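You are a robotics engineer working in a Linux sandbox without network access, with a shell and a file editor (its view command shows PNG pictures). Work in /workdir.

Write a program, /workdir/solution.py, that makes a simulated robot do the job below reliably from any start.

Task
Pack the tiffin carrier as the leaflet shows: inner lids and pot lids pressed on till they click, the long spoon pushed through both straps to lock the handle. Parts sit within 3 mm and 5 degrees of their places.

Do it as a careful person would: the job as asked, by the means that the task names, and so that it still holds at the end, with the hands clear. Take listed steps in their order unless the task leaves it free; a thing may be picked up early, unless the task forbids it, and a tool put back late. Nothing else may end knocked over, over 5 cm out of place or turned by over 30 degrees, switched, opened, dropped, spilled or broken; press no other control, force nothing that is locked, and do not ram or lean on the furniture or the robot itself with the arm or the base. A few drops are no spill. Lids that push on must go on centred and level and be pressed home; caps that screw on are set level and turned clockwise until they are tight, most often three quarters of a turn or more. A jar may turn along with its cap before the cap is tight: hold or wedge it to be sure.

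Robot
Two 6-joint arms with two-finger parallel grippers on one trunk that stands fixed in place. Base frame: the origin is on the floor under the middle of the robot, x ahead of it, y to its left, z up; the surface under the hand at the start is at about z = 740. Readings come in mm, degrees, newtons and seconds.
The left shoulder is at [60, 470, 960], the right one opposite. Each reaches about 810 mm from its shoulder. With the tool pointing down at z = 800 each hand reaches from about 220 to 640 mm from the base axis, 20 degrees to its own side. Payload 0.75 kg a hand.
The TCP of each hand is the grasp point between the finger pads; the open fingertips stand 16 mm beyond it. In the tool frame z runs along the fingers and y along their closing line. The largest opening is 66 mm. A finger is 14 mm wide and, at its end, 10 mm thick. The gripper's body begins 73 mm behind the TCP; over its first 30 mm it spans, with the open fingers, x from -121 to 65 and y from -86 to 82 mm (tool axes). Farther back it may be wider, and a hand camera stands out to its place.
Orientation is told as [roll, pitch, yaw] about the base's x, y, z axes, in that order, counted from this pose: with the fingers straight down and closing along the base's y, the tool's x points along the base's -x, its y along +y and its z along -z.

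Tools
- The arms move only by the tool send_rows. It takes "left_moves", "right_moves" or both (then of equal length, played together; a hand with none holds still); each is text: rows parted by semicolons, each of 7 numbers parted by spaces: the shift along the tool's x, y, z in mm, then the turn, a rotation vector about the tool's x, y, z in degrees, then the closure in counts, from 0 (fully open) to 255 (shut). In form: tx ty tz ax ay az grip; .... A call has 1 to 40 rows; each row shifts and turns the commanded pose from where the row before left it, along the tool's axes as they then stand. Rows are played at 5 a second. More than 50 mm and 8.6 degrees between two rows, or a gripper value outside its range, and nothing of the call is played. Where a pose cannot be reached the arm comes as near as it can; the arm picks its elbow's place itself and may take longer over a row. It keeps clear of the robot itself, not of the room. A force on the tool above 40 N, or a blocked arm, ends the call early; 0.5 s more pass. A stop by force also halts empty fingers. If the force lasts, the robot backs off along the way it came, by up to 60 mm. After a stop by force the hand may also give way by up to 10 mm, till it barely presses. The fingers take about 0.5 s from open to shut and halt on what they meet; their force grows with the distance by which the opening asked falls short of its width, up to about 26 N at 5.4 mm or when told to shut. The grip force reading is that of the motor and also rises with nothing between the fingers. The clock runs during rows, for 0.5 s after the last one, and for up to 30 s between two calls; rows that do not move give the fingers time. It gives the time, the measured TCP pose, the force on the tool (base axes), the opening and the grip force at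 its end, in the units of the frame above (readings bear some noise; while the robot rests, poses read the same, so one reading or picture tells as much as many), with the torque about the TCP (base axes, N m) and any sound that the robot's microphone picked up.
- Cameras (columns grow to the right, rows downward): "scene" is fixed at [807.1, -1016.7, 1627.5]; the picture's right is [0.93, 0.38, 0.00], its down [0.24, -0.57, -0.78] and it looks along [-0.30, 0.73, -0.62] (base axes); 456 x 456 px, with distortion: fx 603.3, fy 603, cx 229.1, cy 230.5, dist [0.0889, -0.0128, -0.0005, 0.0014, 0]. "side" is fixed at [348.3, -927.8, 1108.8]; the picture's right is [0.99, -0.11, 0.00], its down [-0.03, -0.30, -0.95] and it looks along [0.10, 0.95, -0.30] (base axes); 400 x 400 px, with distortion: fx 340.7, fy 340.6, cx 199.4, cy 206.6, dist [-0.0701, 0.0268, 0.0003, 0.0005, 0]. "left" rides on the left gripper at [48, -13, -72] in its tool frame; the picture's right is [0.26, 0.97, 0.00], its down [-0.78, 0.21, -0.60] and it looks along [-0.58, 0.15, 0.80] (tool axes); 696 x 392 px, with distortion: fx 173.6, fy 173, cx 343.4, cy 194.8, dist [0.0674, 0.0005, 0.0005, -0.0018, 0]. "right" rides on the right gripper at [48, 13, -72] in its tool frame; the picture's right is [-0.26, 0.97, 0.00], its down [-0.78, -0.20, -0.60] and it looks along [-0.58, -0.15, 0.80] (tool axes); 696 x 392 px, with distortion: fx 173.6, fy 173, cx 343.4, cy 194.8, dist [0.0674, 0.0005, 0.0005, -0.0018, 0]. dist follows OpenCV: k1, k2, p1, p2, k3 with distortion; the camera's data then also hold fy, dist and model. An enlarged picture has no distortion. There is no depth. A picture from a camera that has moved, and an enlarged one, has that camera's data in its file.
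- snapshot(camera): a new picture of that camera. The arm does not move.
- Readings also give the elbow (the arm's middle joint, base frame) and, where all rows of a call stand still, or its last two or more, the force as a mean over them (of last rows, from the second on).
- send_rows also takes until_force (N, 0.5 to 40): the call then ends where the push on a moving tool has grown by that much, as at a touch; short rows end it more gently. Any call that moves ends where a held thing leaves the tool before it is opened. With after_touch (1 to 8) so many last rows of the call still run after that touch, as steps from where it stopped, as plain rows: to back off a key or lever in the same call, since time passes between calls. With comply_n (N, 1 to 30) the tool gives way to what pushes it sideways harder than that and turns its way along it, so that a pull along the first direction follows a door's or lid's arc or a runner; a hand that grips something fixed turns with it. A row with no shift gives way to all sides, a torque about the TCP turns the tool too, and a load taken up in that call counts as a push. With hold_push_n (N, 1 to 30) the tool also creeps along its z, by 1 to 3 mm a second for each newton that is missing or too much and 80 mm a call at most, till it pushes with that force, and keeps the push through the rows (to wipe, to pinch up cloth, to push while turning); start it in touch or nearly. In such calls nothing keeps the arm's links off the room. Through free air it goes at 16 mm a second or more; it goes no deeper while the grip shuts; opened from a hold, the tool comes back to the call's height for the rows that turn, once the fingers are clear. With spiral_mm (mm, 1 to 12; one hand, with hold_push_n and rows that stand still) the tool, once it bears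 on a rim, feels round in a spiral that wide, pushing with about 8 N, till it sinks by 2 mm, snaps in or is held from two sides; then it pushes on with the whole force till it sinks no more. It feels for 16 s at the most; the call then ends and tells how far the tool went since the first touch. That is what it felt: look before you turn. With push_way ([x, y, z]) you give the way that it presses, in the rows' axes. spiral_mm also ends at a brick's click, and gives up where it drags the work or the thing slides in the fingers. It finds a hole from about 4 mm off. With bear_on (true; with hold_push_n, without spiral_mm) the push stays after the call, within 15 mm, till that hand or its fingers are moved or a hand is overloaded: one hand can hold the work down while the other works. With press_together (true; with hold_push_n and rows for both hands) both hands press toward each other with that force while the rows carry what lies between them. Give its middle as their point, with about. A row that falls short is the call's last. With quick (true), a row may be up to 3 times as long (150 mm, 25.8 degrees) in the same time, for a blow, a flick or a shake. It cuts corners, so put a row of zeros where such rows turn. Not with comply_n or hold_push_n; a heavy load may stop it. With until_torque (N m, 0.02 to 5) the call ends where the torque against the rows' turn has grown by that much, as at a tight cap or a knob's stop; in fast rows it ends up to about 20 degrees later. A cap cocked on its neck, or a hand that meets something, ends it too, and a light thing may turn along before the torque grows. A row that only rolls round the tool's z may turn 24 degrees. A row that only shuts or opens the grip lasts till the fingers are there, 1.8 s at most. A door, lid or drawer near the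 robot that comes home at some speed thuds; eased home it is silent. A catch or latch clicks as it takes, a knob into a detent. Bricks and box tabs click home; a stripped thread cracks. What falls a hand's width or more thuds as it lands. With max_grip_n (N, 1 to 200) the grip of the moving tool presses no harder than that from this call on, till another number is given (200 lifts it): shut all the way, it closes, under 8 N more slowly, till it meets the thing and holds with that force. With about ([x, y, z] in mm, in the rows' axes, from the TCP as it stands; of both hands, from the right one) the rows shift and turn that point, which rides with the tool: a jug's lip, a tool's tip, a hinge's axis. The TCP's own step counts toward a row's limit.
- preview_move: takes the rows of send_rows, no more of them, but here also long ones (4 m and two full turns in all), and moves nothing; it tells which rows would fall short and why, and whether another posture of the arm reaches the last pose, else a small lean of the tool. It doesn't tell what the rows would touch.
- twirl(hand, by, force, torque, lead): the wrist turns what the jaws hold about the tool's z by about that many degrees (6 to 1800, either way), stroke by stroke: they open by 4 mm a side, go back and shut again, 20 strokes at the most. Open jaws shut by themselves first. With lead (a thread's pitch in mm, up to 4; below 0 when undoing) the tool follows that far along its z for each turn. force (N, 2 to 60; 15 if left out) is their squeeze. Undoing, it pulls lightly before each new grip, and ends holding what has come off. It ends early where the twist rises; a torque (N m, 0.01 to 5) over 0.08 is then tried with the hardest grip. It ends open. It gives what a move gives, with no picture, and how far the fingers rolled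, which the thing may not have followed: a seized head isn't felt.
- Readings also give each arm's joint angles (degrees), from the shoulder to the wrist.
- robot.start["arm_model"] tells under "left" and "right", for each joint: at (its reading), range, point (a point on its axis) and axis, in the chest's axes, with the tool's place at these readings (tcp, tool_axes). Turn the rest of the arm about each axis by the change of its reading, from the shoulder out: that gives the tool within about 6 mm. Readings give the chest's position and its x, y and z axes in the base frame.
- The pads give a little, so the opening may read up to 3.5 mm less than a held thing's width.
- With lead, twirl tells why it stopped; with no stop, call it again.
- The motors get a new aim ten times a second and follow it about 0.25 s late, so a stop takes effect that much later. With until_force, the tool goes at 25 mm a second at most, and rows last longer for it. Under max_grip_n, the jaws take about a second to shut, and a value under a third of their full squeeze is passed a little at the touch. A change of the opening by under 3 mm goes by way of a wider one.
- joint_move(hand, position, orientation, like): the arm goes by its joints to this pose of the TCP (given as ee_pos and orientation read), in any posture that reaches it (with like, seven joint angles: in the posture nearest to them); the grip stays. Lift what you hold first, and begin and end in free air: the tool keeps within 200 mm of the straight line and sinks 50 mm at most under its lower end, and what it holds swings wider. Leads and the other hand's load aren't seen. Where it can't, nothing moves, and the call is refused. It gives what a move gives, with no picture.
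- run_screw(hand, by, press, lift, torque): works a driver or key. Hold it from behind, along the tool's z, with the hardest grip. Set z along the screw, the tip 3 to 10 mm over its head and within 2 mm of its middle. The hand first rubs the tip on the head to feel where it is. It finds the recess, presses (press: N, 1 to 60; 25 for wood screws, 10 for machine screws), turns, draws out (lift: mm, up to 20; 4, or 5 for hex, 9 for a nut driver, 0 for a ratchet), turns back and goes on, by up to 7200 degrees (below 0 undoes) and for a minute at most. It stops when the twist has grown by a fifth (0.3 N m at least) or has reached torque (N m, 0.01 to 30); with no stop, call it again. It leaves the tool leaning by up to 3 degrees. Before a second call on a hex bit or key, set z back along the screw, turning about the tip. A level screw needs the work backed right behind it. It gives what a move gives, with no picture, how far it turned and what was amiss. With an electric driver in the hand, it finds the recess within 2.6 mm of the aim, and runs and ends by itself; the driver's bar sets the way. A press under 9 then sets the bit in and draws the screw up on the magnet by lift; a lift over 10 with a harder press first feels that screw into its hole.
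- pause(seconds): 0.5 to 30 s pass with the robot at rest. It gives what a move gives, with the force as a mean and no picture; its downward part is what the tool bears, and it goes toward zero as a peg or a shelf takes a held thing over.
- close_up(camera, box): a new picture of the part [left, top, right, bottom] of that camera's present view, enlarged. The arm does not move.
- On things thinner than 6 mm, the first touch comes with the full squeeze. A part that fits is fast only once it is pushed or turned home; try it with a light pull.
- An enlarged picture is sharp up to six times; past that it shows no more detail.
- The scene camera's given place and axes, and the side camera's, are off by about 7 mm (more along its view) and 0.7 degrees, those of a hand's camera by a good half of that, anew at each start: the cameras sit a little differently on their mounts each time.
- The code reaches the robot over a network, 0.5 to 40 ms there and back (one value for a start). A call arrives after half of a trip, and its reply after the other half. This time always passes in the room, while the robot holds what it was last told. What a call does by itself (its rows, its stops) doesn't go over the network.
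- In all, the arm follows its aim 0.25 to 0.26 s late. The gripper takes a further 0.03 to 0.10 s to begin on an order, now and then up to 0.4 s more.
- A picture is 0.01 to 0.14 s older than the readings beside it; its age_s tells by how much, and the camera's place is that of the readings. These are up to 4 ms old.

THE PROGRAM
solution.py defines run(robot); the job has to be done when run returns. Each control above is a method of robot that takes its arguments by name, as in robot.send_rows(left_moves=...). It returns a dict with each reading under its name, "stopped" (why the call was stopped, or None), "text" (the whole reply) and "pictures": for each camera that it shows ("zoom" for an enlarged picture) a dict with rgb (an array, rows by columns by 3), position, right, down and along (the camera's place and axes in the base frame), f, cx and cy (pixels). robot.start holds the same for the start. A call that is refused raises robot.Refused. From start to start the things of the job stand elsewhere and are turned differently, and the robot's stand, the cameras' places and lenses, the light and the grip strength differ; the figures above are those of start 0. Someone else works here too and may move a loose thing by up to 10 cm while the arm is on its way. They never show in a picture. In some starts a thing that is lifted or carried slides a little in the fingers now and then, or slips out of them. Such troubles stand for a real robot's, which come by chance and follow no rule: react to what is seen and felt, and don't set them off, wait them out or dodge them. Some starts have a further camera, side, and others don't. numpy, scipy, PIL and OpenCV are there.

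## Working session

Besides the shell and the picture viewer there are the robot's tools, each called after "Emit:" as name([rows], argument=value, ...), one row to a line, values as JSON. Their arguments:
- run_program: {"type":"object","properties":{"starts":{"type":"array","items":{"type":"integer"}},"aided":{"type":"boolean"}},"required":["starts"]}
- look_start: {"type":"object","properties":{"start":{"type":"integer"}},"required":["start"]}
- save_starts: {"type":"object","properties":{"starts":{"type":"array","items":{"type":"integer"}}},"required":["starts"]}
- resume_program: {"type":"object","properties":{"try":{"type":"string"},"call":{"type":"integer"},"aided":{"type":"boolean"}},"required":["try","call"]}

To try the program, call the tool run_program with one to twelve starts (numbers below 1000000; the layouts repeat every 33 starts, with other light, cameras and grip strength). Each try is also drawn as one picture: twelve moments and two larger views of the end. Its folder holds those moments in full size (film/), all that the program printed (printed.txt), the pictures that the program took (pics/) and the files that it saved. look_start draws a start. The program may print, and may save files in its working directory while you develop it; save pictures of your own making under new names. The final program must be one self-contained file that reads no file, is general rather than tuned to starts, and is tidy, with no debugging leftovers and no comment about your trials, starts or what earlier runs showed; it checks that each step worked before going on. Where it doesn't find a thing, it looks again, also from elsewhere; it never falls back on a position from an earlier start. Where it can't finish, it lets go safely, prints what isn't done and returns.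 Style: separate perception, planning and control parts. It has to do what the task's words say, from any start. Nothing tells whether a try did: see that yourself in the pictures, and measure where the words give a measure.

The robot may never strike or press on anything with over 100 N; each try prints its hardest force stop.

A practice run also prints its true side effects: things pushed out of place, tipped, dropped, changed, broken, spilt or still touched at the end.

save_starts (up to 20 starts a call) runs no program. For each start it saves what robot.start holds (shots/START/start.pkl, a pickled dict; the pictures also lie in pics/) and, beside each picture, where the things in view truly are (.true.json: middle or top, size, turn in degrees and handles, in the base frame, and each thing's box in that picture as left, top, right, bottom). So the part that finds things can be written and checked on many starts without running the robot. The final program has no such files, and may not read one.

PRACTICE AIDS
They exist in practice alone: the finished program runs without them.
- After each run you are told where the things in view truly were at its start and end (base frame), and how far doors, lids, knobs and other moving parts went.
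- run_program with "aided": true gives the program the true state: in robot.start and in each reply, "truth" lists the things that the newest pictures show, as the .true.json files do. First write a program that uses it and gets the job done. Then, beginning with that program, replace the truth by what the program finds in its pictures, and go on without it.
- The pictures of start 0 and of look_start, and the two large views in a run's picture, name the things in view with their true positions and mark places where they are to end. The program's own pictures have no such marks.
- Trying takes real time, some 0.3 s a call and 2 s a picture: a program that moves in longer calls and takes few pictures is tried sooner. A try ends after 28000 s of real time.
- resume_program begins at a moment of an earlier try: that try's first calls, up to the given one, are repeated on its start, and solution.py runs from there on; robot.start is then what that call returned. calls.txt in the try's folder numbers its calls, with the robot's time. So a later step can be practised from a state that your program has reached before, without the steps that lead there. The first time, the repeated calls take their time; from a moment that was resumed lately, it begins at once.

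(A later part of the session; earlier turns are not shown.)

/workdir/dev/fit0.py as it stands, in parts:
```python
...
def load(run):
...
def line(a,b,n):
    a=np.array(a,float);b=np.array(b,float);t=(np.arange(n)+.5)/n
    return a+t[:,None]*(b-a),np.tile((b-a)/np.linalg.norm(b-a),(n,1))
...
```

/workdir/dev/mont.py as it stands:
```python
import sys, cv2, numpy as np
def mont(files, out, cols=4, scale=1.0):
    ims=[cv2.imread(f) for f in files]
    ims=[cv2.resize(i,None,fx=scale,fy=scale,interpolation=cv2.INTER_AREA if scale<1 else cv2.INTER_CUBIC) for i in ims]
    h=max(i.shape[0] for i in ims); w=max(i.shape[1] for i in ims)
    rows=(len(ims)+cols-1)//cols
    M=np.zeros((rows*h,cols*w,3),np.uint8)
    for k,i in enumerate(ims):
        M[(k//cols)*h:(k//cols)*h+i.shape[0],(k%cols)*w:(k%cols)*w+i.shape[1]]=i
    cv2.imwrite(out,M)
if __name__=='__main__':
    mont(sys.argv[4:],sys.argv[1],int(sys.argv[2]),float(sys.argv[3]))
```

View /tmp/m.png

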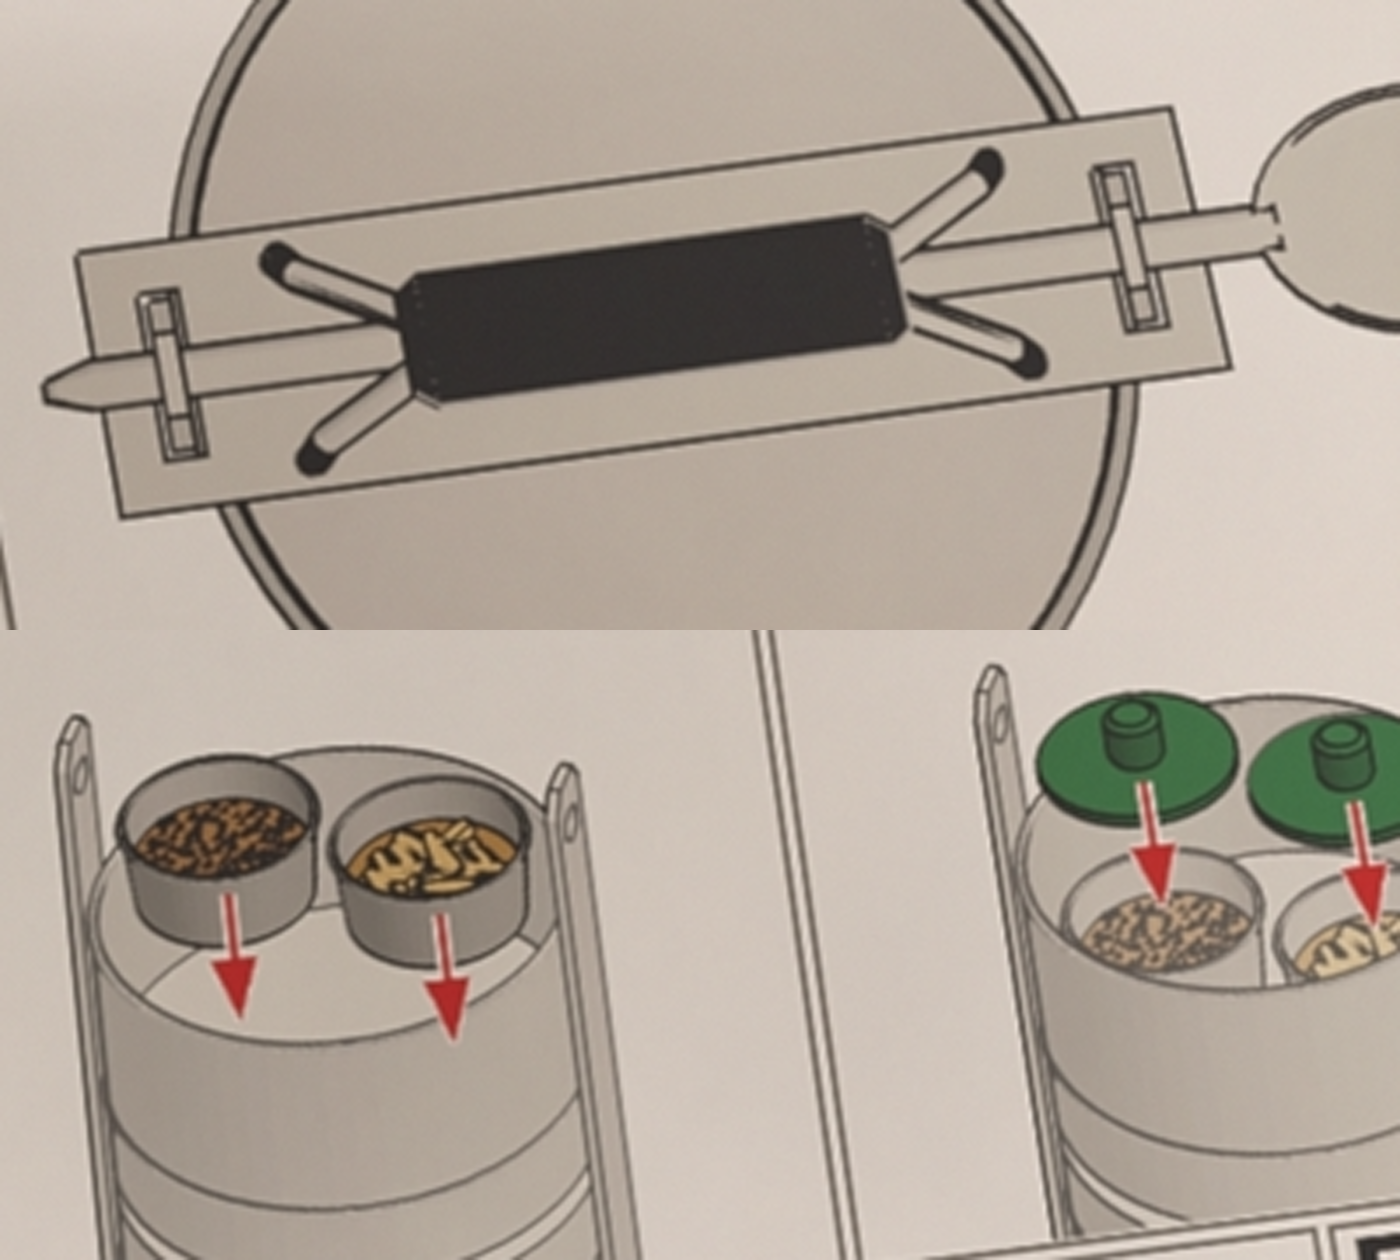

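```bash
cd /workdir
python3 - <<'E'
import pickle,numpy as np
np.set_printoptions(linewidth=200,suppress=True,precision=2)
rec=pickle.load(open('runs/008_start6/rec.pkl','rb'))
for i,r in enumerate(rec[:72]):
    print(i,r[0],(r[1]-rec[0][1]),'lag',(r[1]-r[2]),'mv',(r[2]-rec[max(i-1,0)][2]))
E
```

```text
0 jm [0. 0. 0. 0. 0. 0.] lag [ 0.1  -0.25 -0.98 -0.4  -0.33  0.18] mv [0. 0. 0. 0. 0. 0.]
1 pause [0. 0. 0. 0. 0. 0.] lag [ 0.09 -0.31 -0.89 -0.35 -0.28  0.14] mv [ 0.01  0.05 -0.09 -0.05 -0.06  0.03]
2 pause [0. 0. 0. 0. 0. 0.] lag [ 0.06 -0.31 -0.85 -0.17 -0.27  0.02] mv [ 0.03  0.   -0.04 -0.18 -0.    0.12]
3 pause [0. 0. 0. 0. 0. 0.] lag [ 0.09 -0.32 -0.76 -0.27 -0.21  0.12] mv [-0.03  0.01 -0.09  0.1  -0.06 -0.1 ]
4 ramp [ 0.25  0.25 -0.25  0.25  0.25  0.25] lag [ 0.06 -0.23 -0.91 -0.1   0.02 -0.  ] mv [ 0.28  0.15 -0.09  0.08  0.02  0.37]
5 ramp [ 0.5  0.5 -0.5  0.5  0.5  0.5] lag [ 0.04 -0.36 -0.77 -0.06  0.11  0.07] mv [ 0.27  0.38 -0.4   0.22  0.16  0.18]
6 ramp [ 0.75  0.75 -0.75  0.75  0.75  0.75] lag [ 0.04 -0.13 -0.97  0.12  0.36 -0.01] mv [ 0.25  0.02 -0.04  0.06 -0.    0.33]
7 ramp [ 1.  1. -1.  1.  1.  1.] lag [ 0.04 -0.2  -0.71  0.12 -0.26  0.21] mv [ 0.25  0.33 -0.51  0.25  0.87  0.03]
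8 ramp [ 1.25  1.25 -1.25  1.25  1.25  1.25] lag [-0.03 -0.17 -0.92  0.21  0.02  0.17] mv [ 0.32  0.22 -0.04  0.16 -0.03  0.3 ]
9 ramp [ 1.5  1.5 -1.5  1.5  1.5  1.5] lag [-0.01 -0.18 -1.    0.35  0.09  0.1 ] mv [ 0.23  0.26 -0.16  0.11  0.19  0.32]
10 ramp [ 1.75  1.75 -1.75  1.75  1.75  1.75] lag [ 0.15 -0.15 -1.02 -0.15  0.19  0.27] mv [ 0.09  0.21 -0.23  0.75  0.15  0.07]
11 ramp [ 2.  2. -2.  2.  2.  2.] lag [ 0.13 -0.17 -1.1  -0.05  0.28  0.27] mv [ 0.27  0.27 -0.18  0.15  0.17  0.26]
12 ramp [ 1.75  1.75 -1.75  1.75  1.75  1.75] lag [-0.08 -0.45 -0.67 -0.5  -0.15  0.19] mv [-0.04  0.03 -0.17  0.2   0.17 -0.17]
13 ramp [ 1.5  1.5 -1.5  1.5  1.5  1.5] lag [-0.24 -0.72 -0.38 -0.16 -0.45 -0.15] mv [-0.09  0.02 -0.04 -0.59  0.05  0.08]
14 ramp [ 1.25  1.25 -1.25  1.25  1.25  1.25] lag [-0.06 -0.9  -0.57 -0.35  0.09  0.14] mv [-0.43 -0.07  0.44 -0.06 -0.79 -0.54]
15 ramp [ 1.  1. -1.  1.  1.  1.] lag [ 0.09 -1.13 -0.36 -0.56 -0.17  0.28] mv [-0.4  -0.02  0.04 -0.04  0.   -0.39]
16 ramp [ 0.75  0.75 -0.75  0.75  0.75  0.75] lag [-0.22 -1.35 -0.22 -0.07 -0.3  -0.12] mv [ 0.05 -0.04  0.11 -0.74 -0.12  0.15]
17 ramp [ 0.5  0.5 -0.5  0.5  0.5  0.5] lag [-0.21 -1.51 -0.29 -0.15 -0.15 -0.38] mv [-0.25 -0.09  0.32 -0.17 -0.4   0.01]
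18 ramp [ 0.25  0.25 -0.25  0.25  0.25  0.25] lag [-0.23 -1.63 -0.04 -0.03 -0.45 -0.3 ] mv [-0.23 -0.12  0.   -0.38  0.05 -0.33]
19 ramp [0. 0. 0. 0. 0. 0.] lag [-0.15 -1.51 -0.07 -0.33 -0.45 -0.22] mv [-0.33 -0.38  0.28  0.06 -0.26 -0.33]
20 ramp [-0.25 -0.25  0.25 -0.25 -0.25 -0.25] lag [-0.29 -1.71  0.07  0.06 -0.53 -0.44] mv [-0.11 -0.04  0.11 -0.65 -0.17 -0.03]
21 ramp [-0.5 -0.5  0.5 -0.5 -0.5 -0.5] lag [-0.05 -1.8   0.3  -0.14 -0.72 -0.03] mv [-0.49 -0.16  0.02 -0.04 -0.07 -0.66]
22 ramp [-0.75 -0.75  0.75 -0.75 -0.75 -0.75] lag [-0.18 -1.48 -0.18 -0.16 -0.1   0.04] mv [-0.11 -0.57  0.74 -0.23 -0.87 -0.32]
23 ramp [-1. -1.  1. -1. -1. -1.] lag [-0.11 -1.5  -0.07  0.09 -0.37  0.  ] mv [-0.32 -0.22  0.14 -0.5   0.03 -0.22]
24 ramp [-1.25 -1.25  1.25 -1.25 -1.25 -1.25] lag [-0.09 -1.6  -0.01 -0.16 -0.47 -0.04] mv [-0.27 -0.15  0.19 -0.   -0.16 -0.21]
25 ramp [-1.5 -1.5  1.5 -1.5 -1.5 -1.5] lag [ 0.03 -1.55  0.05 -0.47 -0.47  0.14] mv [-0.37 -0.3   0.19  0.06 -0.24 -0.43]
26 ramp [-1.25 -1.25  1.25 -1.25 -1.25 -1.25] lag [ 0.13 -1.16 -0.44 -0.13  0.18  0.26] mv [ 0.15 -0.14  0.25 -0.09 -0.41  0.13]
27 ramp [-1. -1.  1. -1. -1. -1.] lag [ 0.14 -0.9  -0.65  0.12  0.37  0.08] mv [ 0.24 -0.   -0.04  0.01  0.06  0.43]
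28 ramp [-0.75 -0.75  0.75 -0.75 -0.75 -0.75] lag [ 0.09 -0.63 -0.97  0.08  0.21  0.28] mv [ 0.29 -0.02  0.07  0.29  0.41  0.05]
29 ramp [-0.5 -0.5  0.5 -0.5 -0.5 -0.5] lag [ 0.05 -0.42 -0.96  0.26  0.12  0.13] mv [ 0.29  0.04 -0.26  0.06  0.34  0.4 ]
30 ramp [-0.25 -0.25  0.25 -0.25 -0.25 -0.25] lag [ 0.08 -0.37 -0.86  0.25 -0.03  0.23] mv [ 0.22  0.2  -0.35  0.26  0.4   0.15]
31 ramp [0. 0. 0. 0. 0. 0.] lag [ 0.28 -0.18 -1.08 -0.26  0.2   0.4 ] mv [ 0.05  0.06 -0.03  0.77  0.02  0.08]
32 ramp [ 0.25  0.25 -0.25  0.25  0.25  0.25] lag [ 0.25 -0.3  -0.91 -0.11  0.21  0.41] mv [ 0.28  0.37 -0.42  0.1   0.24  0.25]
33 ramp [ 0.5  0.5 -0.5  0.5  0.5  0.5] lag [ 0.27 -0.05 -1.1  -0.06  0.36  0.51] mv [ 0.23  0.   -0.06  0.2   0.1   0.15]
34 ramp [ 0.75  0.75 -0.75  0.75  0.75  0.75] lag [ 0.11 -0.12 -1.08  0.09  0.04  0.39] mv [ 0.41  0.32 -0.27  0.11  0.57  0.37]
35 ramp [ 1.  1. -1.  1.  1.  1.] lag [-0.   -0.18 -1.08  0.28  0.05 -0.24] mv [ 0.37  0.32 -0.25  0.06  0.24  0.88]
36 ramp [ 1.25  1.25 -1.25  1.25  1.25  1.25] lag [ 0.1  -0.28 -0.99  0.28  0.3   0.12] mv [ 0.14  0.35 -0.34  0.25  0.   -0.11]
37 ramp [ 1.5  1.5 -1.5  1.5  1.5  1.5] lag [ 0.1  -0.1  -1.    0.22  0.28  0.2 ] mv [ 0.25  0.07 -0.24  0.31  0.26  0.17]
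38 pause [ 1.5  1.5 -1.5  1.5  1.5  1.5] lag [ 0.09 -0.12 -0.97  0.22  0.26  0.19] mv [ 0.01  0.01 -0.04 -0.    0.02  0.01]
39 pause [ 1.5  1.5 -1.5  1.5  1.5  1.5] lag [ 0.09 -0.16 -0.9   0.22  0.23  0.19] mv [ 0.01  0.04 -0.07  0.    0.03  0.  ]
40 rand1 [ 0.08 -0.16  0.58  0.08 -0.43  0.29] lag [-0.07 -1.7   0.27 -0.2  -0.72 -0.09] mv [-1.27 -0.11  0.91 -1.   -0.98 -0.92]
41 pause [ 0.08 -0.16  0.58  0.08 -0.43  0.29] lag [-0.06 -1.69  0.25 -0.2  -0.71 -0.08] mv [-0.01 -0.01  0.02  0.01 -0.01 -0.01]
42 rand1 [ 0.78  1.14 -0.63 -1.01 -0.5   0.03] lag [ 0.15 -0.45 -0.86 -0.15 -0.03 -0.29] mv [ 0.49  0.06 -0.1  -1.15 -0.75 -0.05]
43 rand1 [-1.4  -0.26 -1.12 -0.59 -0.44 -0.25] lag [ 0.12 -1.48 -1.27 -0.05  0.03  0.08] mv [-2.15 -0.36 -0.08  0.33  0.   -0.65]
44 rand1 [ 0.25  1.25 -0.12  1.09 -0.53  0.28] lag [ 0.34 -0.15 -0.33 -0.13  0.05  0.38] mv [ 1.42  0.18  0.06  1.76 -0.12  0.24]
45 rand1 [ 0.54  0.11 -0.67 -0.74 -0.37  0.18] lag [ 0.43 -1.35 -0.78 -0.49 -0.24  0.38] mv [ 0.21  0.06 -0.1  -1.47  0.46 -0.11]
46 pause [ 0.54  0.11 -0.67 -0.74 -0.37  0.18] lag [ 0.39 -1.32 -0.79 -0.3  -0.23  0.24] mv [ 0.04 -0.04  0.01 -0.19 -0.01  0.15]
47 rand1 [-0.61 -0.25 -0.14  0.43  0.17  0.28] lag [ 0.08 -1.43 -0.34 -0.04  0.13  0.22] mv [-0.85 -0.25  0.08  0.91  0.18  0.13]
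48 rand1 [-0.39 -0.16  0.71  1.19 -1.01  1.21] lag [ 0.32 -1.27 -0.22  0.12 -0.12  0.24] mv [-0.02 -0.07  0.73  0.6  -0.93  0.9 ]
49 rand1 [ 0.81  0.94  0.24 -0.25  1.17  1.57] lag [ 0.15 -0.3  -0.69 -0.19  0.07 -0.01] mv [ 1.37  0.12  0.   -1.14  1.98  0.61]
50 rand1 [ 1.08  1.58  0.32 -0.97 -0.    0.53] lag [ 0.24 -0.27 -0.63 -0.24 -0.23  0.04] mv [ 0.19  0.61  0.02 -0.66 -0.87 -1.09]
51 pause [ 1.08  1.58  0.32 -0.97 -0.    0.53] lag [ 0.21 -0.3  -0.61 -0.17 -0.14 -0.04] mv [ 0.03  0.03 -0.02 -0.07 -0.09  0.07]
52 rand1 [-0.77  0.47  0.39  0.56 -0.95 -0.53] lag [ 0.02 -1.42 -0.48  0.07 -0.1   0.08] mv [-1.67  0.01 -0.06  1.29 -0.98 -1.18]
53 rand1 [-0.26 -1.4   1.57 -0.4   0.26 -0.21] lag [ 0.19 -1.48 -0.25 -0.12  0.38  0.06] mv [ 0.34 -1.81  0.95 -0.77  0.73  0.35]
54 rand1 [ 0.95  1.58  0.57 -1.76  0.04  0.55] lag [-0.07 -0.15 -1.26  0.06 -0.01 -0.48] mv [ 1.47  1.65  0.02 -1.55  0.17  1.3 ]
55 rand1 [ 0.6  -0.74  1.64 -1.06 -0.53  0.75] lag [-0.15 -1.75 -0.09  0.14 -0.01 -0.04] mv [-0.27 -0.73 -0.11  0.62 -0.57 -0.24]
56 pause [ 0.6  -0.74  1.64 -1.06 -0.53  0.75] lag [-0.14 -1.66 -0.24  0.15  0.05 -0.06] mv [-0.   -0.09  0.15 -0.01 -0.06  0.02]
57 rand1 [ 0.03  2.4   0.17 -0.51 -0.3  -0.87] lag [-0.02 -0.59 -0.71 -0.15  0.11  0.02] mv [-0.69  2.07 -1.    0.85  0.17 -1.7 ]
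58 rand1 [-0.77  0.76  0.52  1.04 -0.6   1.35] lag [-0.   -1.69 -0.25  0.03  0.03  0.41] mv [-0.82 -0.54 -0.1   1.37 -0.23  1.83]
59 rand3 [-0.17  1.89 -0.39 -0.59  0.2   0.83] lag [ 0.13 -0.51 -1.1   0.08  0.31 -0.33] mv [ 0.47 -0.04 -0.06 -1.68  0.53  0.22]
60 rand3 [ 0.1  -0.7  -1.21 -1.12  0.4   0.79] lag [ 0.05 -1.76 -0.53 -0.2  -0.33  0.06] mv [ 0.34 -1.35 -1.39 -0.25  0.84 -0.42]
61 pause [ 0.1  -0.7  -1.21 -1.12  0.4   0.79] lag [ 0.03 -1.71 -0.52 -0.14 -0.29  0.01] mv [ 0.02 -0.04 -0.01 -0.06 -0.04  0.05]
62 rand3 [-0.1  -1.29  0.79 -1.02 -0.57  0.5 ] lag [-0.18 -1.43 -0.08  0.24 -0.22 -0.37] mv [ 0.02 -0.87  1.54 -0.28 -1.05  0.08]
63 rand3 [-1.35  0.46 -0.52  0.09 -0.06  0.16] lag [-0.38 -0.12 -1.08  0.42  0.01 -0.45] mv [-1.05  0.44 -0.3   0.93  0.28 -0.26]
64 rand3 [ 0.42 -0.91  1.28  0.58  0.67  0.93] lag [-0.03 -1.52  0.05  0.29 -0.07 -0.2 ] mv [1.42 0.02 0.67 0.62 0.82 0.52]
65 rand3 [ 0.47  1.01  0.07 -1.14 -0.11 -0.62] lag [ 0.03 -0.36 -0.63 -0.32 -0.65  0.07] mv [ 0.    0.76 -0.54 -1.11 -0.21 -1.82]
66 pause [ 0.47  1.01  0.07 -1.14 -0.11 -0.62] lag [ 0.04 -0.4  -0.53 -0.29 -0.6   0.07] mv [-0.02  0.05 -0.1  -0.03 -0.04 -0.  ]
67 rand3 [-0.85  0.31 -0.51 -0.82 -0.83  0.21] lag [-0.01 -1.07 -0.61 -0.2  -0.5   0.42] mv [-1.27 -0.03 -0.5   0.23 -0.83  0.49]
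68 rand3 [ 0.22  1.59 -0.01  0.83  1.12  0.92] lag [ 0.12 -0.3  -0.01 -0.02 -0.03 -0.02] mv [ 0.94  0.5  -0.1   1.47  1.48  1.14]
69 rand3 [-1.42  1.47  0.31  0.34  0.3   0.31] lag [-0.12 -0.49 -0.14 -0.01 -0.27 -0.02] mv [-1.39  0.08  0.46 -0.5  -0.59 -0.61]
70 rand3 [ 0.19 -0.43 -1.71 -0.09 -0.64  0.86] lag [ 0.03 -1.65 -0.88 -0.07 -0.25 -0.01] mv [ 1.46 -0.75 -1.28 -0.37 -0.96  0.56]
71 pause [ 0.19 -0.43 -1.71 -0.09 -0.64  0.86] lag [ 0.01 -1.68 -0.76 -0.01 -0.24 -0.04] mv [ 0.02  0.04 -0.12 -0.05 -0.    0.03]
```

```bash
mkdir -p /workdir/src && cd /workdir && cat > dev/c1.py <<'E'
import numpy as np, cv2, pickle, time
from scipy.spatial.transform import Rotation as Rot
np.set_printoptions(linewidth=200,suppress=True,precision=1)
DOWN=np.diag([-1.,1,-1])
def Rx(a): c,s=np.cos(a),np.sin(a); return np.array([[1,0,0],[0,c,-s],[0,s,c]])
def Ry(a): c,s=np.cos(a),np.sin(a); return np.array([[c,0,s],[0,1,0],[-s,0,c]])
def Rz(a): c,s=np.cos(a),np.sin(a); return np.array([[c,-s,0],[s,c,0],[0,0,1]])
def pose(R=np.eye(3),p=(0,0,0)):
    T=np.eye(4); T[:3,:3]=R; T[:3,3]=p; return T
def inv(T): return pose(T[:3,:3].T,-T[:3,:3].T@T[:3,3])
def sh(x=0,y=0,z=0): return pose(p=(x,y,z))
def rv(R): return cv2.Rodrigues(np.ascontiguousarray(R))[0].ravel()
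def ex(w): return cv2.Rodrigues(np.array(w,float))[0]
rad=np.radians; deg=np.degrees
def toolR(heading,tilt,lean=0): return Rz(rad(heading))@Rx(rad(lean))@Ry(-rad(tilt))@DOWN
L1=np.hypot(300,60); OFF=np.arctan2(60,300); L2=300.; L3=200.
SH={'left':np.array([60,470,960.]),'right':np.array([60,-470,960.])}
def fk(h,q):
    A=Rz(q[0]); e=SH[h]+A@Ry(q[1]+OFF)@[0,0,L1]; B=A@Ry(q[1]+q[2]); w=e+B@[0,0,L2]
    R=B@Rz(q[3])@Ry(q[4])@Rz(q[5]); return pose(R,w+R@[0,0,L3])
def ik(h,T):
    R,p=T[:3,:3],T[:3,3]
    w=p-R[:,2]*L3-SH[h]; q0=np.arctan2(w[1],w[0]); r=np.hypot(w[0],w[1]); d=np.linalg.norm(w)
    if d>606: print('OUT OF REACH',d)
    a=np.arccos(np.clip((L1*L1+d*d-L2*L2)/(2*L1*d),-1,1)); b=np.arccos(np.clip((d*d-L1*L1-L2*L2)/(2*L1*L2),-1,1))
    q1=np.arctan2(r,w[2])-a-OFF; q2=b+OFF
    M=(Rz(q0)@Ry(q1+q2)).T@R
    return np.array([q0,q1,q2,np.arctan2(M[1,2],M[0,2]),np.arccos(M[2,2]),np.arctan2(M[2,1],-M[2,0])])
TH={'left':([1,-.4,-.3,-2.9,-1.1,-.9],[-7.4,3.7,-3.8]),'right':([.1,.5,-.1,-.8,.3,-3.2],[-1,-.6,.7])}
PLAY=rad([.15,.7,.45,.15,.2,.15])
def counts(w): return int(round(np.interp(w,[0,10,17,33,49,66],[255,220,190,128,64,0])))
class Link:
    def __init__(s,robot): s.r=robot; s.last=robot.start; s.log=[('start',{},s.slim(robot.start))]; s.truth=robot.start.get('truth')
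    def slim(s,r): return {k:({c:{a:b for a,b in p.items() if a!='rgb'} for c,p in v.items()} if k=='pictures' else v) for k,v in r.items()}
    def call(s,name,**kw):
        r=getattr(s.r,name)(**kw); s.log.append((name,kw,s.slim(r)))
        if 'left_ee_pos' in r: s.last=r
        if r.get('truth'): s.truth=r['truth']
        return r
    def save(s): pickle.dump(s.log,open('log.pkl','wb'))
    def thing(s,name,near=None):
        c=[t for t in s.truth if t['name']==name]
        if near is not None: c.sort(key=lambda t:np.linalg.norm(np.array(t['centre'][:2])-near[:2]))
        return c[0] if c else None
    def show(s,*names):
        for t in s.truth:
            if t['name'] in names: print('   ',t['name'],t['centre'],'yaw',t.get('yaw'),'tilt',t.get('tilt'),t['foot_top_z'])
    def zoom(s,cam,P,k):
        pic=s.r.start['pictures'][cam]
        d=np.array(P)-pic['position']; Rm=np.array([pic['right'],pic['down'],pic['along']])
        K=np.array([[pic['f'],0,pic['cx']],[0,pic['fy'],pic['cy']],[0,0,1]])
        u,v=cv2.projectPoints((Rm@d)[None],np.zeros(3),np.zeros(3),K,np.array(pic['dist']))[0].ravel()
        H,W=pic['rgb'].shape[:2]
        u=np.clip(u,W/k/2,W-W/k/2); v=np.clip(v,H/k/2,H-H/k/2)
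        return s.call('close_up',camera=cam,box=[int(u-W/k/2),int(v-H/k/2),int(u+W/k/2),int(v+H/k/2)])
class Arm:
    def __init__(s,link,h):
        s.l=link; s.h=h; s.dq=rad(TH[h][0]); s.base=np.array(TH[h][1],float); s.grip=0
        s.bias=np.zeros(6); s.cmd=s.q
    def read(s,k): return s.l.last[s.h+'_'+k]
    @property
    def q(s): return ik(s.h,pose(Rot.from_euler('xyz',s.read('orientation'),degrees=True).as_matrix()@DOWN,s.read('ee_pos')))
    @property
    def T(s): return sh(*s.base)@fk(s.h,s.q+s.dq)
    def joints(s,T): return ik(s.h,sh(*-s.base)@T)-s.dq
    def send(s,cmds,**kw):
        rows=[]; A=fk(s.h,s.cmd)
        for c in cmds:
            B=fk(s.h,c); D=inv(A)@B; A=B
            rows.append(' '.join('%.4f'%v for v in (*D[:3,3],*deg(rv(D[:3,:3]))))+' %d'%s.grip)
        for i in range(0,len(rows),40):
            r=s.l.call('send_rows',**{s.h+'_moves':';'.join(rows[i:i+40])},**kw)
            if r['stopped']:
                s.cmd=s.q+s.bias; print('  stopped:',r['stopped']); return r
        s.cmd=cmds[-1]
        for line in r['text'].split('\n'):
            if 'sound' in line.lower() or 'click' in line.lower() or 'thud' in line.lower(): print('  !!',line[:200])
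        return r
    def move(s,*Ts,step=30,ang=6,learn=True,start=None,**kw):
        A=s.T if start is None else start; Q=[]
        for B in Ts:
            w=rv(B[:3,:3]@A[:3,:3].T); d=B[:3,3]-A[:3,3]
            n=int(max(1,np.ceil(np.linalg.norm(d)/step),np.ceil(deg(np.linalg.norm(w))/ang)))
            Q+=[s.joints(pose(ex(w*i/n)@A[:3,:3],A[:3,3]+d*i/n)) for i in range(1,n+1)]; A=B
        at=s.q if start is None else s.joints(start); q0=s.q; lead=np.clip(s.cmd-s.q-s.bias,-PLAY,PLAY); cmds=[]
        if learn: s.bias=s.cmd-s.q-lead
        for q in Q:
            d=q-at; k=np.clip(np.abs(d)/rad(.12),0,1); lead=lead+k*(np.sign(d)*PLAY-lead); at=q
            cmds.append(q+lead+s.bias)
        r=s.send(cmds,**kw)
        if learn and not r['stopped']:
            moved=np.abs(s.q-q0)>rad(.15); far=np.abs(s.q-q0)>rad(3)
            s.bias+=np.where(far,.8,np.where(moved,.4,.25))*(Q[-1]-s.q)
        return r
    def err(s,T):
        A=s.T; return A[:3,3]-T[:3,3],deg(rv(A[:3,:3]@T[:3,:3].T))
    def go(s,*Ts,tol=1.0,n=5,**kw):
        r=s.move(*Ts,**kw); E=[np.linalg.norm(s.err(Ts[-1])[0])]
        while E[-1]>tol and len(E)<=n and not r['stopped']:
            r=s.move(Ts[-1]); E.append(np.linalg.norm(s.err(Ts[-1])[0]))
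        print('go',s.h[0],Ts[-1][:3,3],'err',np.array(E),'t %.0f'%r['t'],'bias',deg(s.bias))
        return r
    def fingers(s,w,**kw):
        s.grip=counts(w); r=s.send([s.cmd],**kw); print('fingers',w,'->',s.read('grip_width'),s.read('grip_force')); return r
E
cat > dev/e6.py <<'E'
def run(robot):
    l=Link(robot); L=Arm(l,'left'); R=Arm(l,'right')
    try:
        L.go(sh(0,0,80)@L.T,pose(toolR(-20,0),[300,330,1080]),tol=9)
        for name,az,tilt,depth in (('rice tier',-80,0,10),('rice tier',-80,30,10),('rice tier',-80,15,20),('empty tier',-70,20,15)):
            l.call('snapshot',camera='scene')
            c=np.array(l.thing(name)['centre'])+[0,0,27]
            Rm=toolR(az+90,tilt); tip=c+57.2*np.array([np.cos(rad(az)),np.sin(rad(az)),0])-[0,0,depth]
            G=pose(Rm,tip)@sh(0,0,-16)
            print('==',name,tilt,depth)
            R.grip=counts(20)
            R.go(sh(0,0,80)@G,tol=3); R.go(sh(0,0,depth+8)@G); R.go(G,step=6,n=2,tol=1.2); print(R.err(G),R.read('force'))
            R.fingers(0); l.call('snapshot',camera='right'); l.show(name); print(R.err(G))
            R.go(sh(0,0,40)@G,step=6,tol=2); print(R.read('force'),R.read('ft_torque'),R.read('grip_width'))
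            l.call('snapshot',camera='right'); l.show(name); l.zoom('side',c,5)
            l.call('pause',seconds=8); l.zoom('scene',c,3); l.show(name)
            R.go(sh(0,0,1)@G,step=5,n=0); R.fingers(20); R.go(sh(0,0,80)@G,tol=9)
    finally: l.save()
E
cat dev/c1.py dev/e6.py > solution.py
```

```text
(no output)
```

Emit:
run_program(starts=[0], aided=true)

```text
start 0: the program ran to its end; ended at 101 s after 83 calls; force stops 0; side effects: none; picture: runs/009_start0/film.png
truly, at the start (base frame, mm): carrier frame middle [415.0, 20.0, 875.0], turned -90.0 degrees; rice tier middle [550.0, -140.0, 777.0], turned -90.0 degrees; dal tier middle [585.0, 168.0, 777.0], turned 100.0 degrees; rasam tier middle [633.0, 373.0, 777.0], turned 9.0 degrees; empty tier middle [400.0, -140.0, 777.0], turned -90.0 degrees; spice powder pot middle [515.0, -255.0, 762.0], turned -90.0 degrees; cashew pot middle [528.0, -404.0, 762.0], turned 162.0 degrees; carrier lid middle [570.0, 20.0, 764.0], turned -90.0 degrees; carrier handle middle [335.0, -280.0, 777.0], turned -90.0 degrees; long spoon middle [312.0, 28.0, 768.0], turned -90.0 degrees; inner lid middle [400.0, 180.0, 758.0], turned -90.0 degrees; inner lid middle [430.0, 393.0, 758.0], turned -3.0 degrees; pot lid middle [377.0, -415.0, 758.0], turned -106.0 degrees; pot lid middle [425.0, -255.0, 760.0], turned -90.0 degrees; spoon rest middle [312.0, 45.0, 760.0], turned -90.0 degrees; blue board middle [460.0, 20.0, 745.0], turned -90.0 degrees
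truly, at the end (base frame, mm): carrier frame middle [415.0, 20.0, 875.0], turned -90.0 degrees; rice tier middle [560.0, -140.0, 777.0], turned -91.0 degrees; dal tier middle [585.0, 168.0, 777.0], turned 100.0 degrees; rasam tier middle [633.0, 373.0, 777.0], turned 9.0 degrees; empty tier middle [398.0, -143.0, 777.0], turned -87.0 degrees; spice powder pot middle [515.0, -255.0, 762.0], turned -90.0 degrees; cashew pot middle [528.0, -404.0, 762.0], turned 162.0 degrees; carrier lid middle [570.0, 20.0, 764.0], turned -90.0 degrees; carrier handle middle [335.0, -280.0, 777.0], turned -90.0 degrees; long spoon middle [312.0, 28.0, 768.0], turned -90.0 degrees; inner lid middle [400.0, 180.0, 758.0], turned -90.0 degrees; inner lid middle [430.0, 393.0, 758.0], turned -3.0 degrees; pot lid middle [377.0, -415.0, 758.0], turned -106.0 degrees; pot lid middle [425.0, -255.0, 760.0], turned -90.0 degrees; blue board middle [460.0, 20.0, 745.0], turned -90.0 degrees; spoon rest middle [312.0, 45.0, 760.0], turned -90.0 degrees
1.2, 1.3, 0.9]
fingers 0 -> 2.6 26.2
    rice tier [554.0, -140.0, 777.0] yaw -91.0 tilt 0 [750.0, 804.0]
(array([ 0.3,  0.7, -0.3]), array([0.2, 0.1, 0.2]))
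go r [ 556.1 -197.7  847.9] err [11.6  1.7] t 41 bias [-0.  -1.4  0.1 -1.  -0.5  1.3]
[1.4, -0.4, -5.1] [-0.17, -0.03, 0.03] 2.6
    rice tier [556.0, -142.0, 815.0] yaw -92.0 tilt 2 [785.0, 845.0]
    rice tier [558.0, -141.0, 820.0] yaw -92.0 tilt 2 [790.0, 850.0]
go r [ 556.1 -197.7  808.9] err [6.9] t 52 bias [-0.  -0.8  0.  -0.3 -0.3  0.8]
fingers 20 -> 19.7 0.1
go r [ 556.1 -197.7  887.9] err [1.7] t 54 bias [-0.  -0.9  0.1 -0.3 -0.   0.3]
== rice tier 15 20
go r [ 561.9 -197.1  879.5] err [4.6 0.9] t 55 bias [-0.1 -0.5  0.3 -0.  -0.3 -0.1]
go r [ 561.9 -197.1  827.5] err [2.7 1.2 1.7 1.6 1.5 0.7] t 60 bias [ 0.  -0.6  0.5 -0.3 -0.6  0.1]
go r [ 561.9 -197.1  799.5] err [1.] t 61 bias [ 0.  -0.6  0.5 -0.3 -0.4  0.3]
(array([-0. ,  0.9,  0.3]), array([ 0.2, -0.2,  0.1])) [1.2, 0.9, 2.6]
fingers 0 -> 2.3 25.3
    rice tier [556.0, -139.0, 777.0] yaw -91.0 tilt 0 [750.0, 804.0]
(array([-0. ,  1.4,  0.3]), array([ 0.2, -0.3,  0. ]))
go r [ 561.9 -197.1  839.5] err [14.3  0.1] t 65 bias [-0.  -1.4 -0.2 -0.3 -0.4  0.4]
[1.0, -0.5, -5.9] [-0.17, -0.08, -0.02] 2.5
    rice tier [555.0, -141.0, 816.0] yaw -91.0 tilt 1 [788.0, 843.0]
    rice tier [558.0, -140.0, 820.0] yaw -91.0 tilt 1 [793.0, 848.0]
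go r [ 561.9 -197.1  800.5] err [9.3] t 76 bias [-0.  -1.1 -0.2 -0.1 -0.1  0.5]
fingers 20 -> 19.8 0.0
go r [ 561.9 -197.1  879.5] err [0.6] t 78 bias [-0.  -0.8 -0.1 -0.1 -0.2  0.2]
== empty tier 20 15
go r [ 414.4 -195.6  884. ] err [5.6 1.8] t 80 bias [-0.  -0.5  0.3  0.  -0.1 -0. ]
go r [ 414.4 -195.6  827. ] err [2.9 2.2 1.1 0.8] t 84 bias [ 0.2  0.1  0.1 -0.2 -0.5  0.5]
go r [ 414.4 -195.6  804. ] err [1.] t 85 bias [ 0.1 -0.1  0.1 -0.  -0.3 -0.2]
(array([ 0.1,  0.4, -1. ]), array([ 0.1, -0.2, -0.2])) [0.1, 1.2, 2.1]
fingers 0 -> 3.6 26.0
    empty tier [398.0, -142.0, 777.0] yaw -88.0 tilt 0 [750.0, 804.0]
(array([-0. ,  0.7, -1.3]), array([ 0. , -0.3, -0.1]))
go r [ 414.4 -195.6  844. ] err [3.2 0.9] t 88 bias [ 0.1 -0.3  0.   0.  -0.4  0.2]
[0.9, -0.5, -3.8] [0.01, -0.08, 0.0] 3.5
    empty tier [398.0, -143.0, 818.0] yaw -87.0 tilt 1 [790.0, 846.0]
    empty tier [400.0, -142.0, 821.0] yaw -87.0 tilt 1 [793.0, 849.0]
go r [ 414.4 -195.6  805. ] err [1.2] t 99 bias [ 0.1 -0.1 -0.1  0.1 -0.1  0.3]
fingers 20 -> 19.7 0.0
go r [ 414.4 -195.6  884. ] err [2.1] t 102 bias [ 0.1 -0.1 -0.3  0.3  0.  -0.2]
```

```bash
cd /workdir; head -28 runs/009_start0/printed.txt; ls runs/009_start0/pics | grep png | tr '\n' ' '; python3 - <<'E'
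import pickle
log=pickle.load(open('runs/009_start0/log.pkl','rb'))
print(log[12][2]['text'])
E
python3 dev/mont.py /tmp/m.png 3 0.8 $(ls runs/009_start0/pics/*right.png runs/009_start0/pics/*zoom.png | sort | sed -n '2,4p;6,8p;10,12p')
```

```text
go l [ 300.  330. 1080.] err [1.3] t 3 bias [-0.2  0.4 -0.3  0.2  0.3 -0.1]
== rice tier 0 10
go r [ 559.9 -196.3  890. ] err [4.9 5.5 1.1] t 7 bias [ 0.1 -2.   2.  -0.1 -1.1 -0.2]
go r [ 559.9 -196.3  828. ] err [5.3 2.7 0.4] t 9 bias [ 0.  -0.5  0.1 -0.1 -0.1  0. ]
go r [ 559.9 -196.3  810. ] err [1.6 4.7 3.4] t 12 bias [-0.  -1.2  0.7 -0.1 -0.6 -0.1]
(array([-1.3, -0.8, -3. ]), array([-0. ,  0.4,  0.2])) [8.6, 4.2, -0.9]
fingers 0 -> 2.7 26.1
    rice tier [550.0, -141.0, 777.0] yaw -90.0 tilt 0 [750.0, 804.0]
(array([-2. , -1.2, -3. ]), array([-0.2,  0.3,  0.3]))
go r [ 559.9 -196.3  850. ] err [8.4 1. ] t 16 bias [-0.  -2.1  0.9 -0.1 -0.9  0. ]
[9.2, 4.9, -3.0] [-0.15, 0.05, 0.01] 2.4
    rice tier [554.0, -140.0, 819.0] yaw -91.0 tilt 2 [790.0, 848.0]
    rice tier [553.0, -140.0, 820.0] yaw -91.0 tilt 2 [791.0, 850.0]
go r [ 559.9 -196.3  811. ] err [9.2] t 27 bias [-0.  -1.5  0.4 -0.  -0.2 -0. ]
fingers 20 -> 19.4 0.0
go r [ 559.9 -196.3  890. ] err [1.9] t 29 bias [-0.  -1.1  0.9 -0.1 -0.6  0.1]
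== rice tier 30 10
go r [ 556.1 -197.7  887.9] err [2.8] t 30 bias [-0.  -1.   0.5 -0.4 -0.5  0.2]
go r [ 556.1 -197.7  825.9] err [6.4 2.8 1.2 1.2 2.1 1.4] t 35 bias [-0.  -0.4 -0.1 -0.3 -0.1  0.2]
go r [ 556.1 -197.7  807.9] err [2.2 0.9] t 37 bias [-0.1 -0.4  0.2 -0.5 -0.4  0.4]
(array([0.1, 0.9, 0. ]), array([-0. , -0.1,  0.2])) [1.2, 1.3, 0.9]
fingers 0 -> 2.6 26.2
    rice tier [554.0, -140.0, 777.0] yaw -91.0 tilt 0 [750.0, 804.0]
(array([ 0.3,  0.7, -0.3]), array([0.2, 0.1, 0.2]))
go r [ 556.1 -197.7  847.9] err [11.6  1.7] t 41 bias [-0.  -1.4  0.1 -1.  -0.5  1.3]
[1.4, -0.4, -5.1] [-0.17, -0.03, 0.03] 2.6
    rice tier [556.0, -142.0, 815.0] yaw -92.0 tilt 2 [785.0, 845.0]
    rice tier [558.0, -141.0, 820.0] yaw -92.0 tilt 2 [790.0, 850.0]
000_left.png 000_right.png 000_scene.png 000_side.png 002_scene.png 014_right.png 018_right.png 019_zoom.png 022_zoom.png 026_scene.png 038_right.png 042_right.png 043_zoom.png 046_zoom.png 050_scene.png 062_right.png 066_right.png 067_zoom.png 070_zoom.png 074_scene.png 084_right.png 087_right.png 088_zoom.png 091_zoom.png t: 12.8
left_ee_pos: [304.0, 333.8, 1080.0]
left_orientation: [2.6, 1.2, -21.7]
left_force: [2.0, -0.7, 0.9]
left_mean force: [1.72, -1.45, 0.65]
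left_ft_torque: [-0.06, -0.02, 0.0]
left_grip_width: 65.8
left_grip_force: 0.0
left_joint angles: [30.9, -14.0, 0.0, 101.3, -2.4, 94.3, 8.9]
left_elbow: [48.1, 478.4, 1266.2]
right_ee_pos: [559.8, -194.5, 810.8]
right_orientation: [0.8, 0.0, 6.8]
right_force: [6.0, 3.2, 0.2]
right_mean force: [7.53, 4.15, -0.4]
right_ft_torque: [0.04, 0.12, 0.05]
right_grip_width: 2.7
right_grip_force: 26.1
right_joint angles: [28.6, 54.6, 0.0, 49.9, 0.8, 75.3, 21.6]
right_elbow: [305.9, -337.7, 1084.9]
right joints allow a turn about the tool's z of: [150.0, -190.0]
chest position: [0.0, -0.0, 960.0]
chest axes: [[1.0, 0.0, 0.0], [0.0, 1.0, 0.0], [0.0, 0.0, 1.0]]
```

View /tmp/m.png

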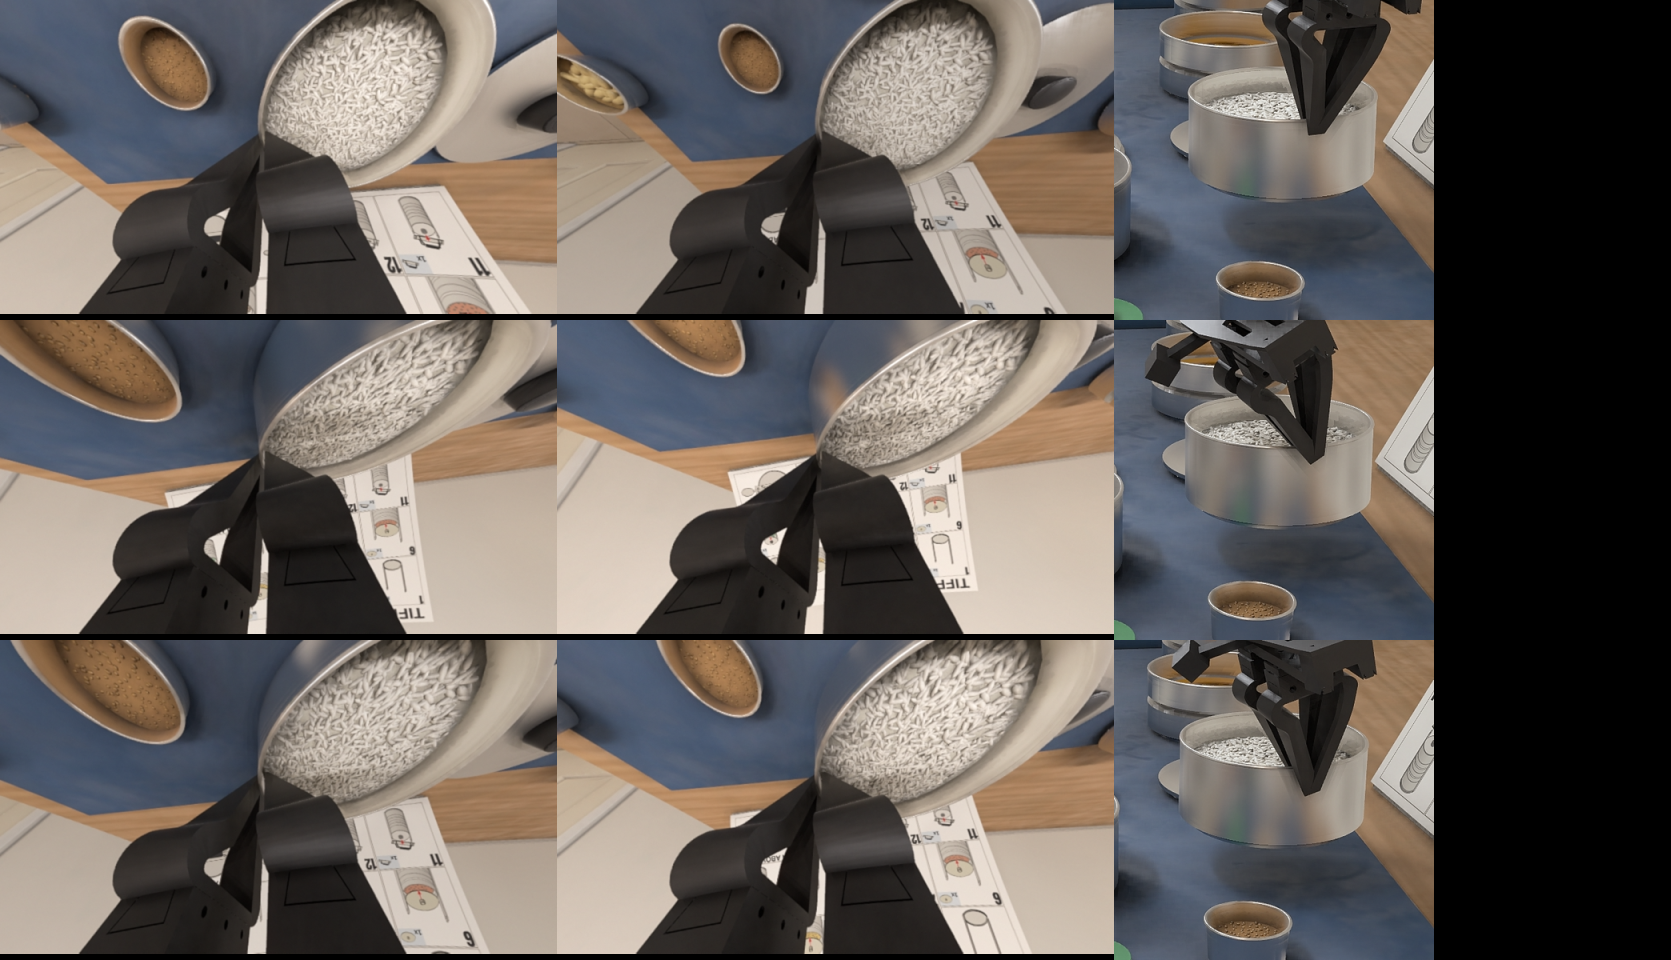

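```bash
cd /workdir; python3 - <<'E'
import sys; sys.path.insert(0,'dev')
from rect import *
log,pics=load('runs/006_start0')
for i,p in enumerate(pics):
    if p['cam'] in('side','scene') or p['read']['right_grip_width']>1 or p['read']['left_grip_width']>1: print(i,os.path.basename(p['file']),p['cam'],p['read']['right_ee_pos'],p['read']['right_orientation'],p['read']['right_grip_width'],p['read']['left_grip_width'],round(p['f']))
E
```

```text
0 004_right.png right [297.3, -299.4, 1004.8] [0.1, -0.6, 20.3] 0.1 65.8 174
1 007_right.png right [445.9, -351.0, 895.8] [-0.1, 1.1, 14.9] 0.1 65.8 174
2 009_right.png right [550.0, -251.8, 878.1] [0.0, -20.0, 25.1] 0.1 65.8 174
3 011_right.png right [451.2, -199.3, 893.3] [-0.8, -30.1, -19.2] 0.1 65.8 174
4 014_right.png right [448.0, -249.4, 907.7] [-0.2, -30.7, 79.8] 0.1 65.8 174
5 016_right.png right [352.1, -202.7, 878.1] [-0.2, -0.3, 40.1] 0.1 65.8 174
6 018_right.png right [351.3, -199.3, 881.1] [-0.3, -0.2, -10.1] 0.1 65.8 174
7 021_right.png right [351.0, -197.4, 881.2] [-0.1, -0.3, 89.7] 0.1 65.8 174
8 023_right.png right [343.7, -13.2, 896.7] [-0.6, -44.7, 0.7] 0.1 65.8 174
9 026_right.png right [345.1, -7.1, 953.2] [-1.1, -44.9, 30.5] 0.1 65.8 174
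10 028_right.png right [342.5, -13.5, 1047.6] [0.2, -25.7, 44.9] 0.1 65.8 174
11 030_right.png right [398.0, -48.4, 1047.9] [0.4, -33.7, 44.8] 0.1 65.8 174
12 033_right.png right [301.7, -297.6, 1004.1] [1.0, -1.1, 20.2] 0.1 65.8 174
13 036_right.png right [298.2, -331.8, 1102.6] [0.1, -60.0, 9.9] 0.1 65.8 174
14 037_zoom.png right [298.2, -331.8, 1102.6] [0.1, -60.0, 9.9] 0.1 65.8 602
15 039_right.png right [298.2, -331.9, 1102.5] [-0.2, -60.0, 10.2] 10.0 65.8 174
16 042_right.png right [297.9, -332.3, 1102.5] [-0.4, -59.9, 10.3] 17.1 65.8 174
17 044_right.png right [298.1, -332.4, 1102.6] [0.2, -60.0, 9.5] 33.3 65.8 174
18 045_zoom.png right [298.1, -332.4, 1102.6] [0.2, -60.0, 9.5] 33.3 65.8 602
19 047_right.png right [297.8, -332.6, 1102.3] [0.0, -59.9, 9.7] 49.2 65.8 174
20 049_right.png right [298.0, -332.0, 1102.6] [-0.2, -60.1, 10.2] 66.1 65.8 174
21 050_zoom.png right [298.0, -332.0, 1102.6] [-0.2, -60.1, 10.2] 66.1 65.8 602
22 054_left.png left [279.1, -301.4, 1078.7] [0.0, 0.0, 19.9] 66.1 0.1 174
23 056_left.png left [279.3, -301.3, 1079.0] [0.0, 0.0, 19.9] 66.1 0.1 174
24 059_left.png left [279.4, -301.2, 1079.2] [0.0, -0.1, 19.8] 66.1 0.1 174
25 061_left.png left [279.4, -301.3, 1079.5] [0.0, -0.1, 19.8] 66.1 0.1 174
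26 064_left.png left [279.5, -301.2, 1079.8] [0.1, -0.1, 19.8] 66.1 0.1 174
27 066_left.png left [279.6, -301.2, 1079.9] [0.1, -0.1, 19.8] 66.1 0.1 174
28 068_left.png left [279.7, -301.1, 1080.0] [0.1, -0.1, 19.8] 66.1 0.1 174
29 071_left.png left [279.9, -300.8, 1079.7] [0.1, -0.1, 19.8] 66.1 0.1 174
30 073_left.png left [280.0, -300.8, 1079.7] [0.1, -0.1, 19.8] 66.1 0.1 174
31 076_left.png left [280.0, -300.8, 1079.7] [0.1, -0.1, 19.8] 66.1 0.1 174
32 078_left.png left [280.0, -300.8, 1079.7] [0.1, -0.1, 19.8] 66.1 0.1 174
33 080_left.png left [280.1, -300.8, 1079.7] [0.1, -0.1, 19.8] 66.1 0.1 174
34 083_left.png left [280.1, -300.7, 1079.7] [0.1, -0.1, 19.8] 66.1 0.1 174
35 086_left.png left [280.1, -300.7, 1079.7] [0.1, -0.1, 19.8] 66.1 0.1 174
36 087_zoom.png left [280.1, -300.7, 1079.7] [0.1, -0.1, 19.8] 66.1 0.1 602
37 089_left.png left [280.2, -300.7, 1079.7] [0.1, -0.1, 19.8] 66.1 10.1 174
38 092_left.png left [280.2, -300.7, 1079.7] [0.1, -0.1, 19.8] 66.1 17.0 174
39 094_left.png left [280.2, -300.7, 1079.7] [0.1, -0.1, 19.8] 66.1 33.2 174
40 095_zoom.png left [280.2, -300.7, 1079.7] [0.1, -0.1, 19.8] 66.1 33.2 602
41 097_left.png left [280.2, -300.7, 1079.7] [0.1, -0.1, 19.8] 66.1 49.1 174
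42 099_left.png left [280.2, -300.7, 1079.7] [0.1, -0.1, 19.8] 66.1 66.3 174
43 100_zoom.png left [280.2, -300.7, 1079.7] [0.1, -0.1, 19.8] 66.1 66.3 602
44 104_zoom.png side [351.4, -399.4, 1011.6] [0.1, -0.3, 0.1] 66.1 66.3 726
45 107_zoom.png side [350.0, -399.7, 1009.7] [-0.3, 0.1, -89.8] 66.1 66.3 726
46 109_zoom.png side [350.0, -399.8, 1009.6] [-0.3, -0.1, -90.3] 0.1 66.3 726
```

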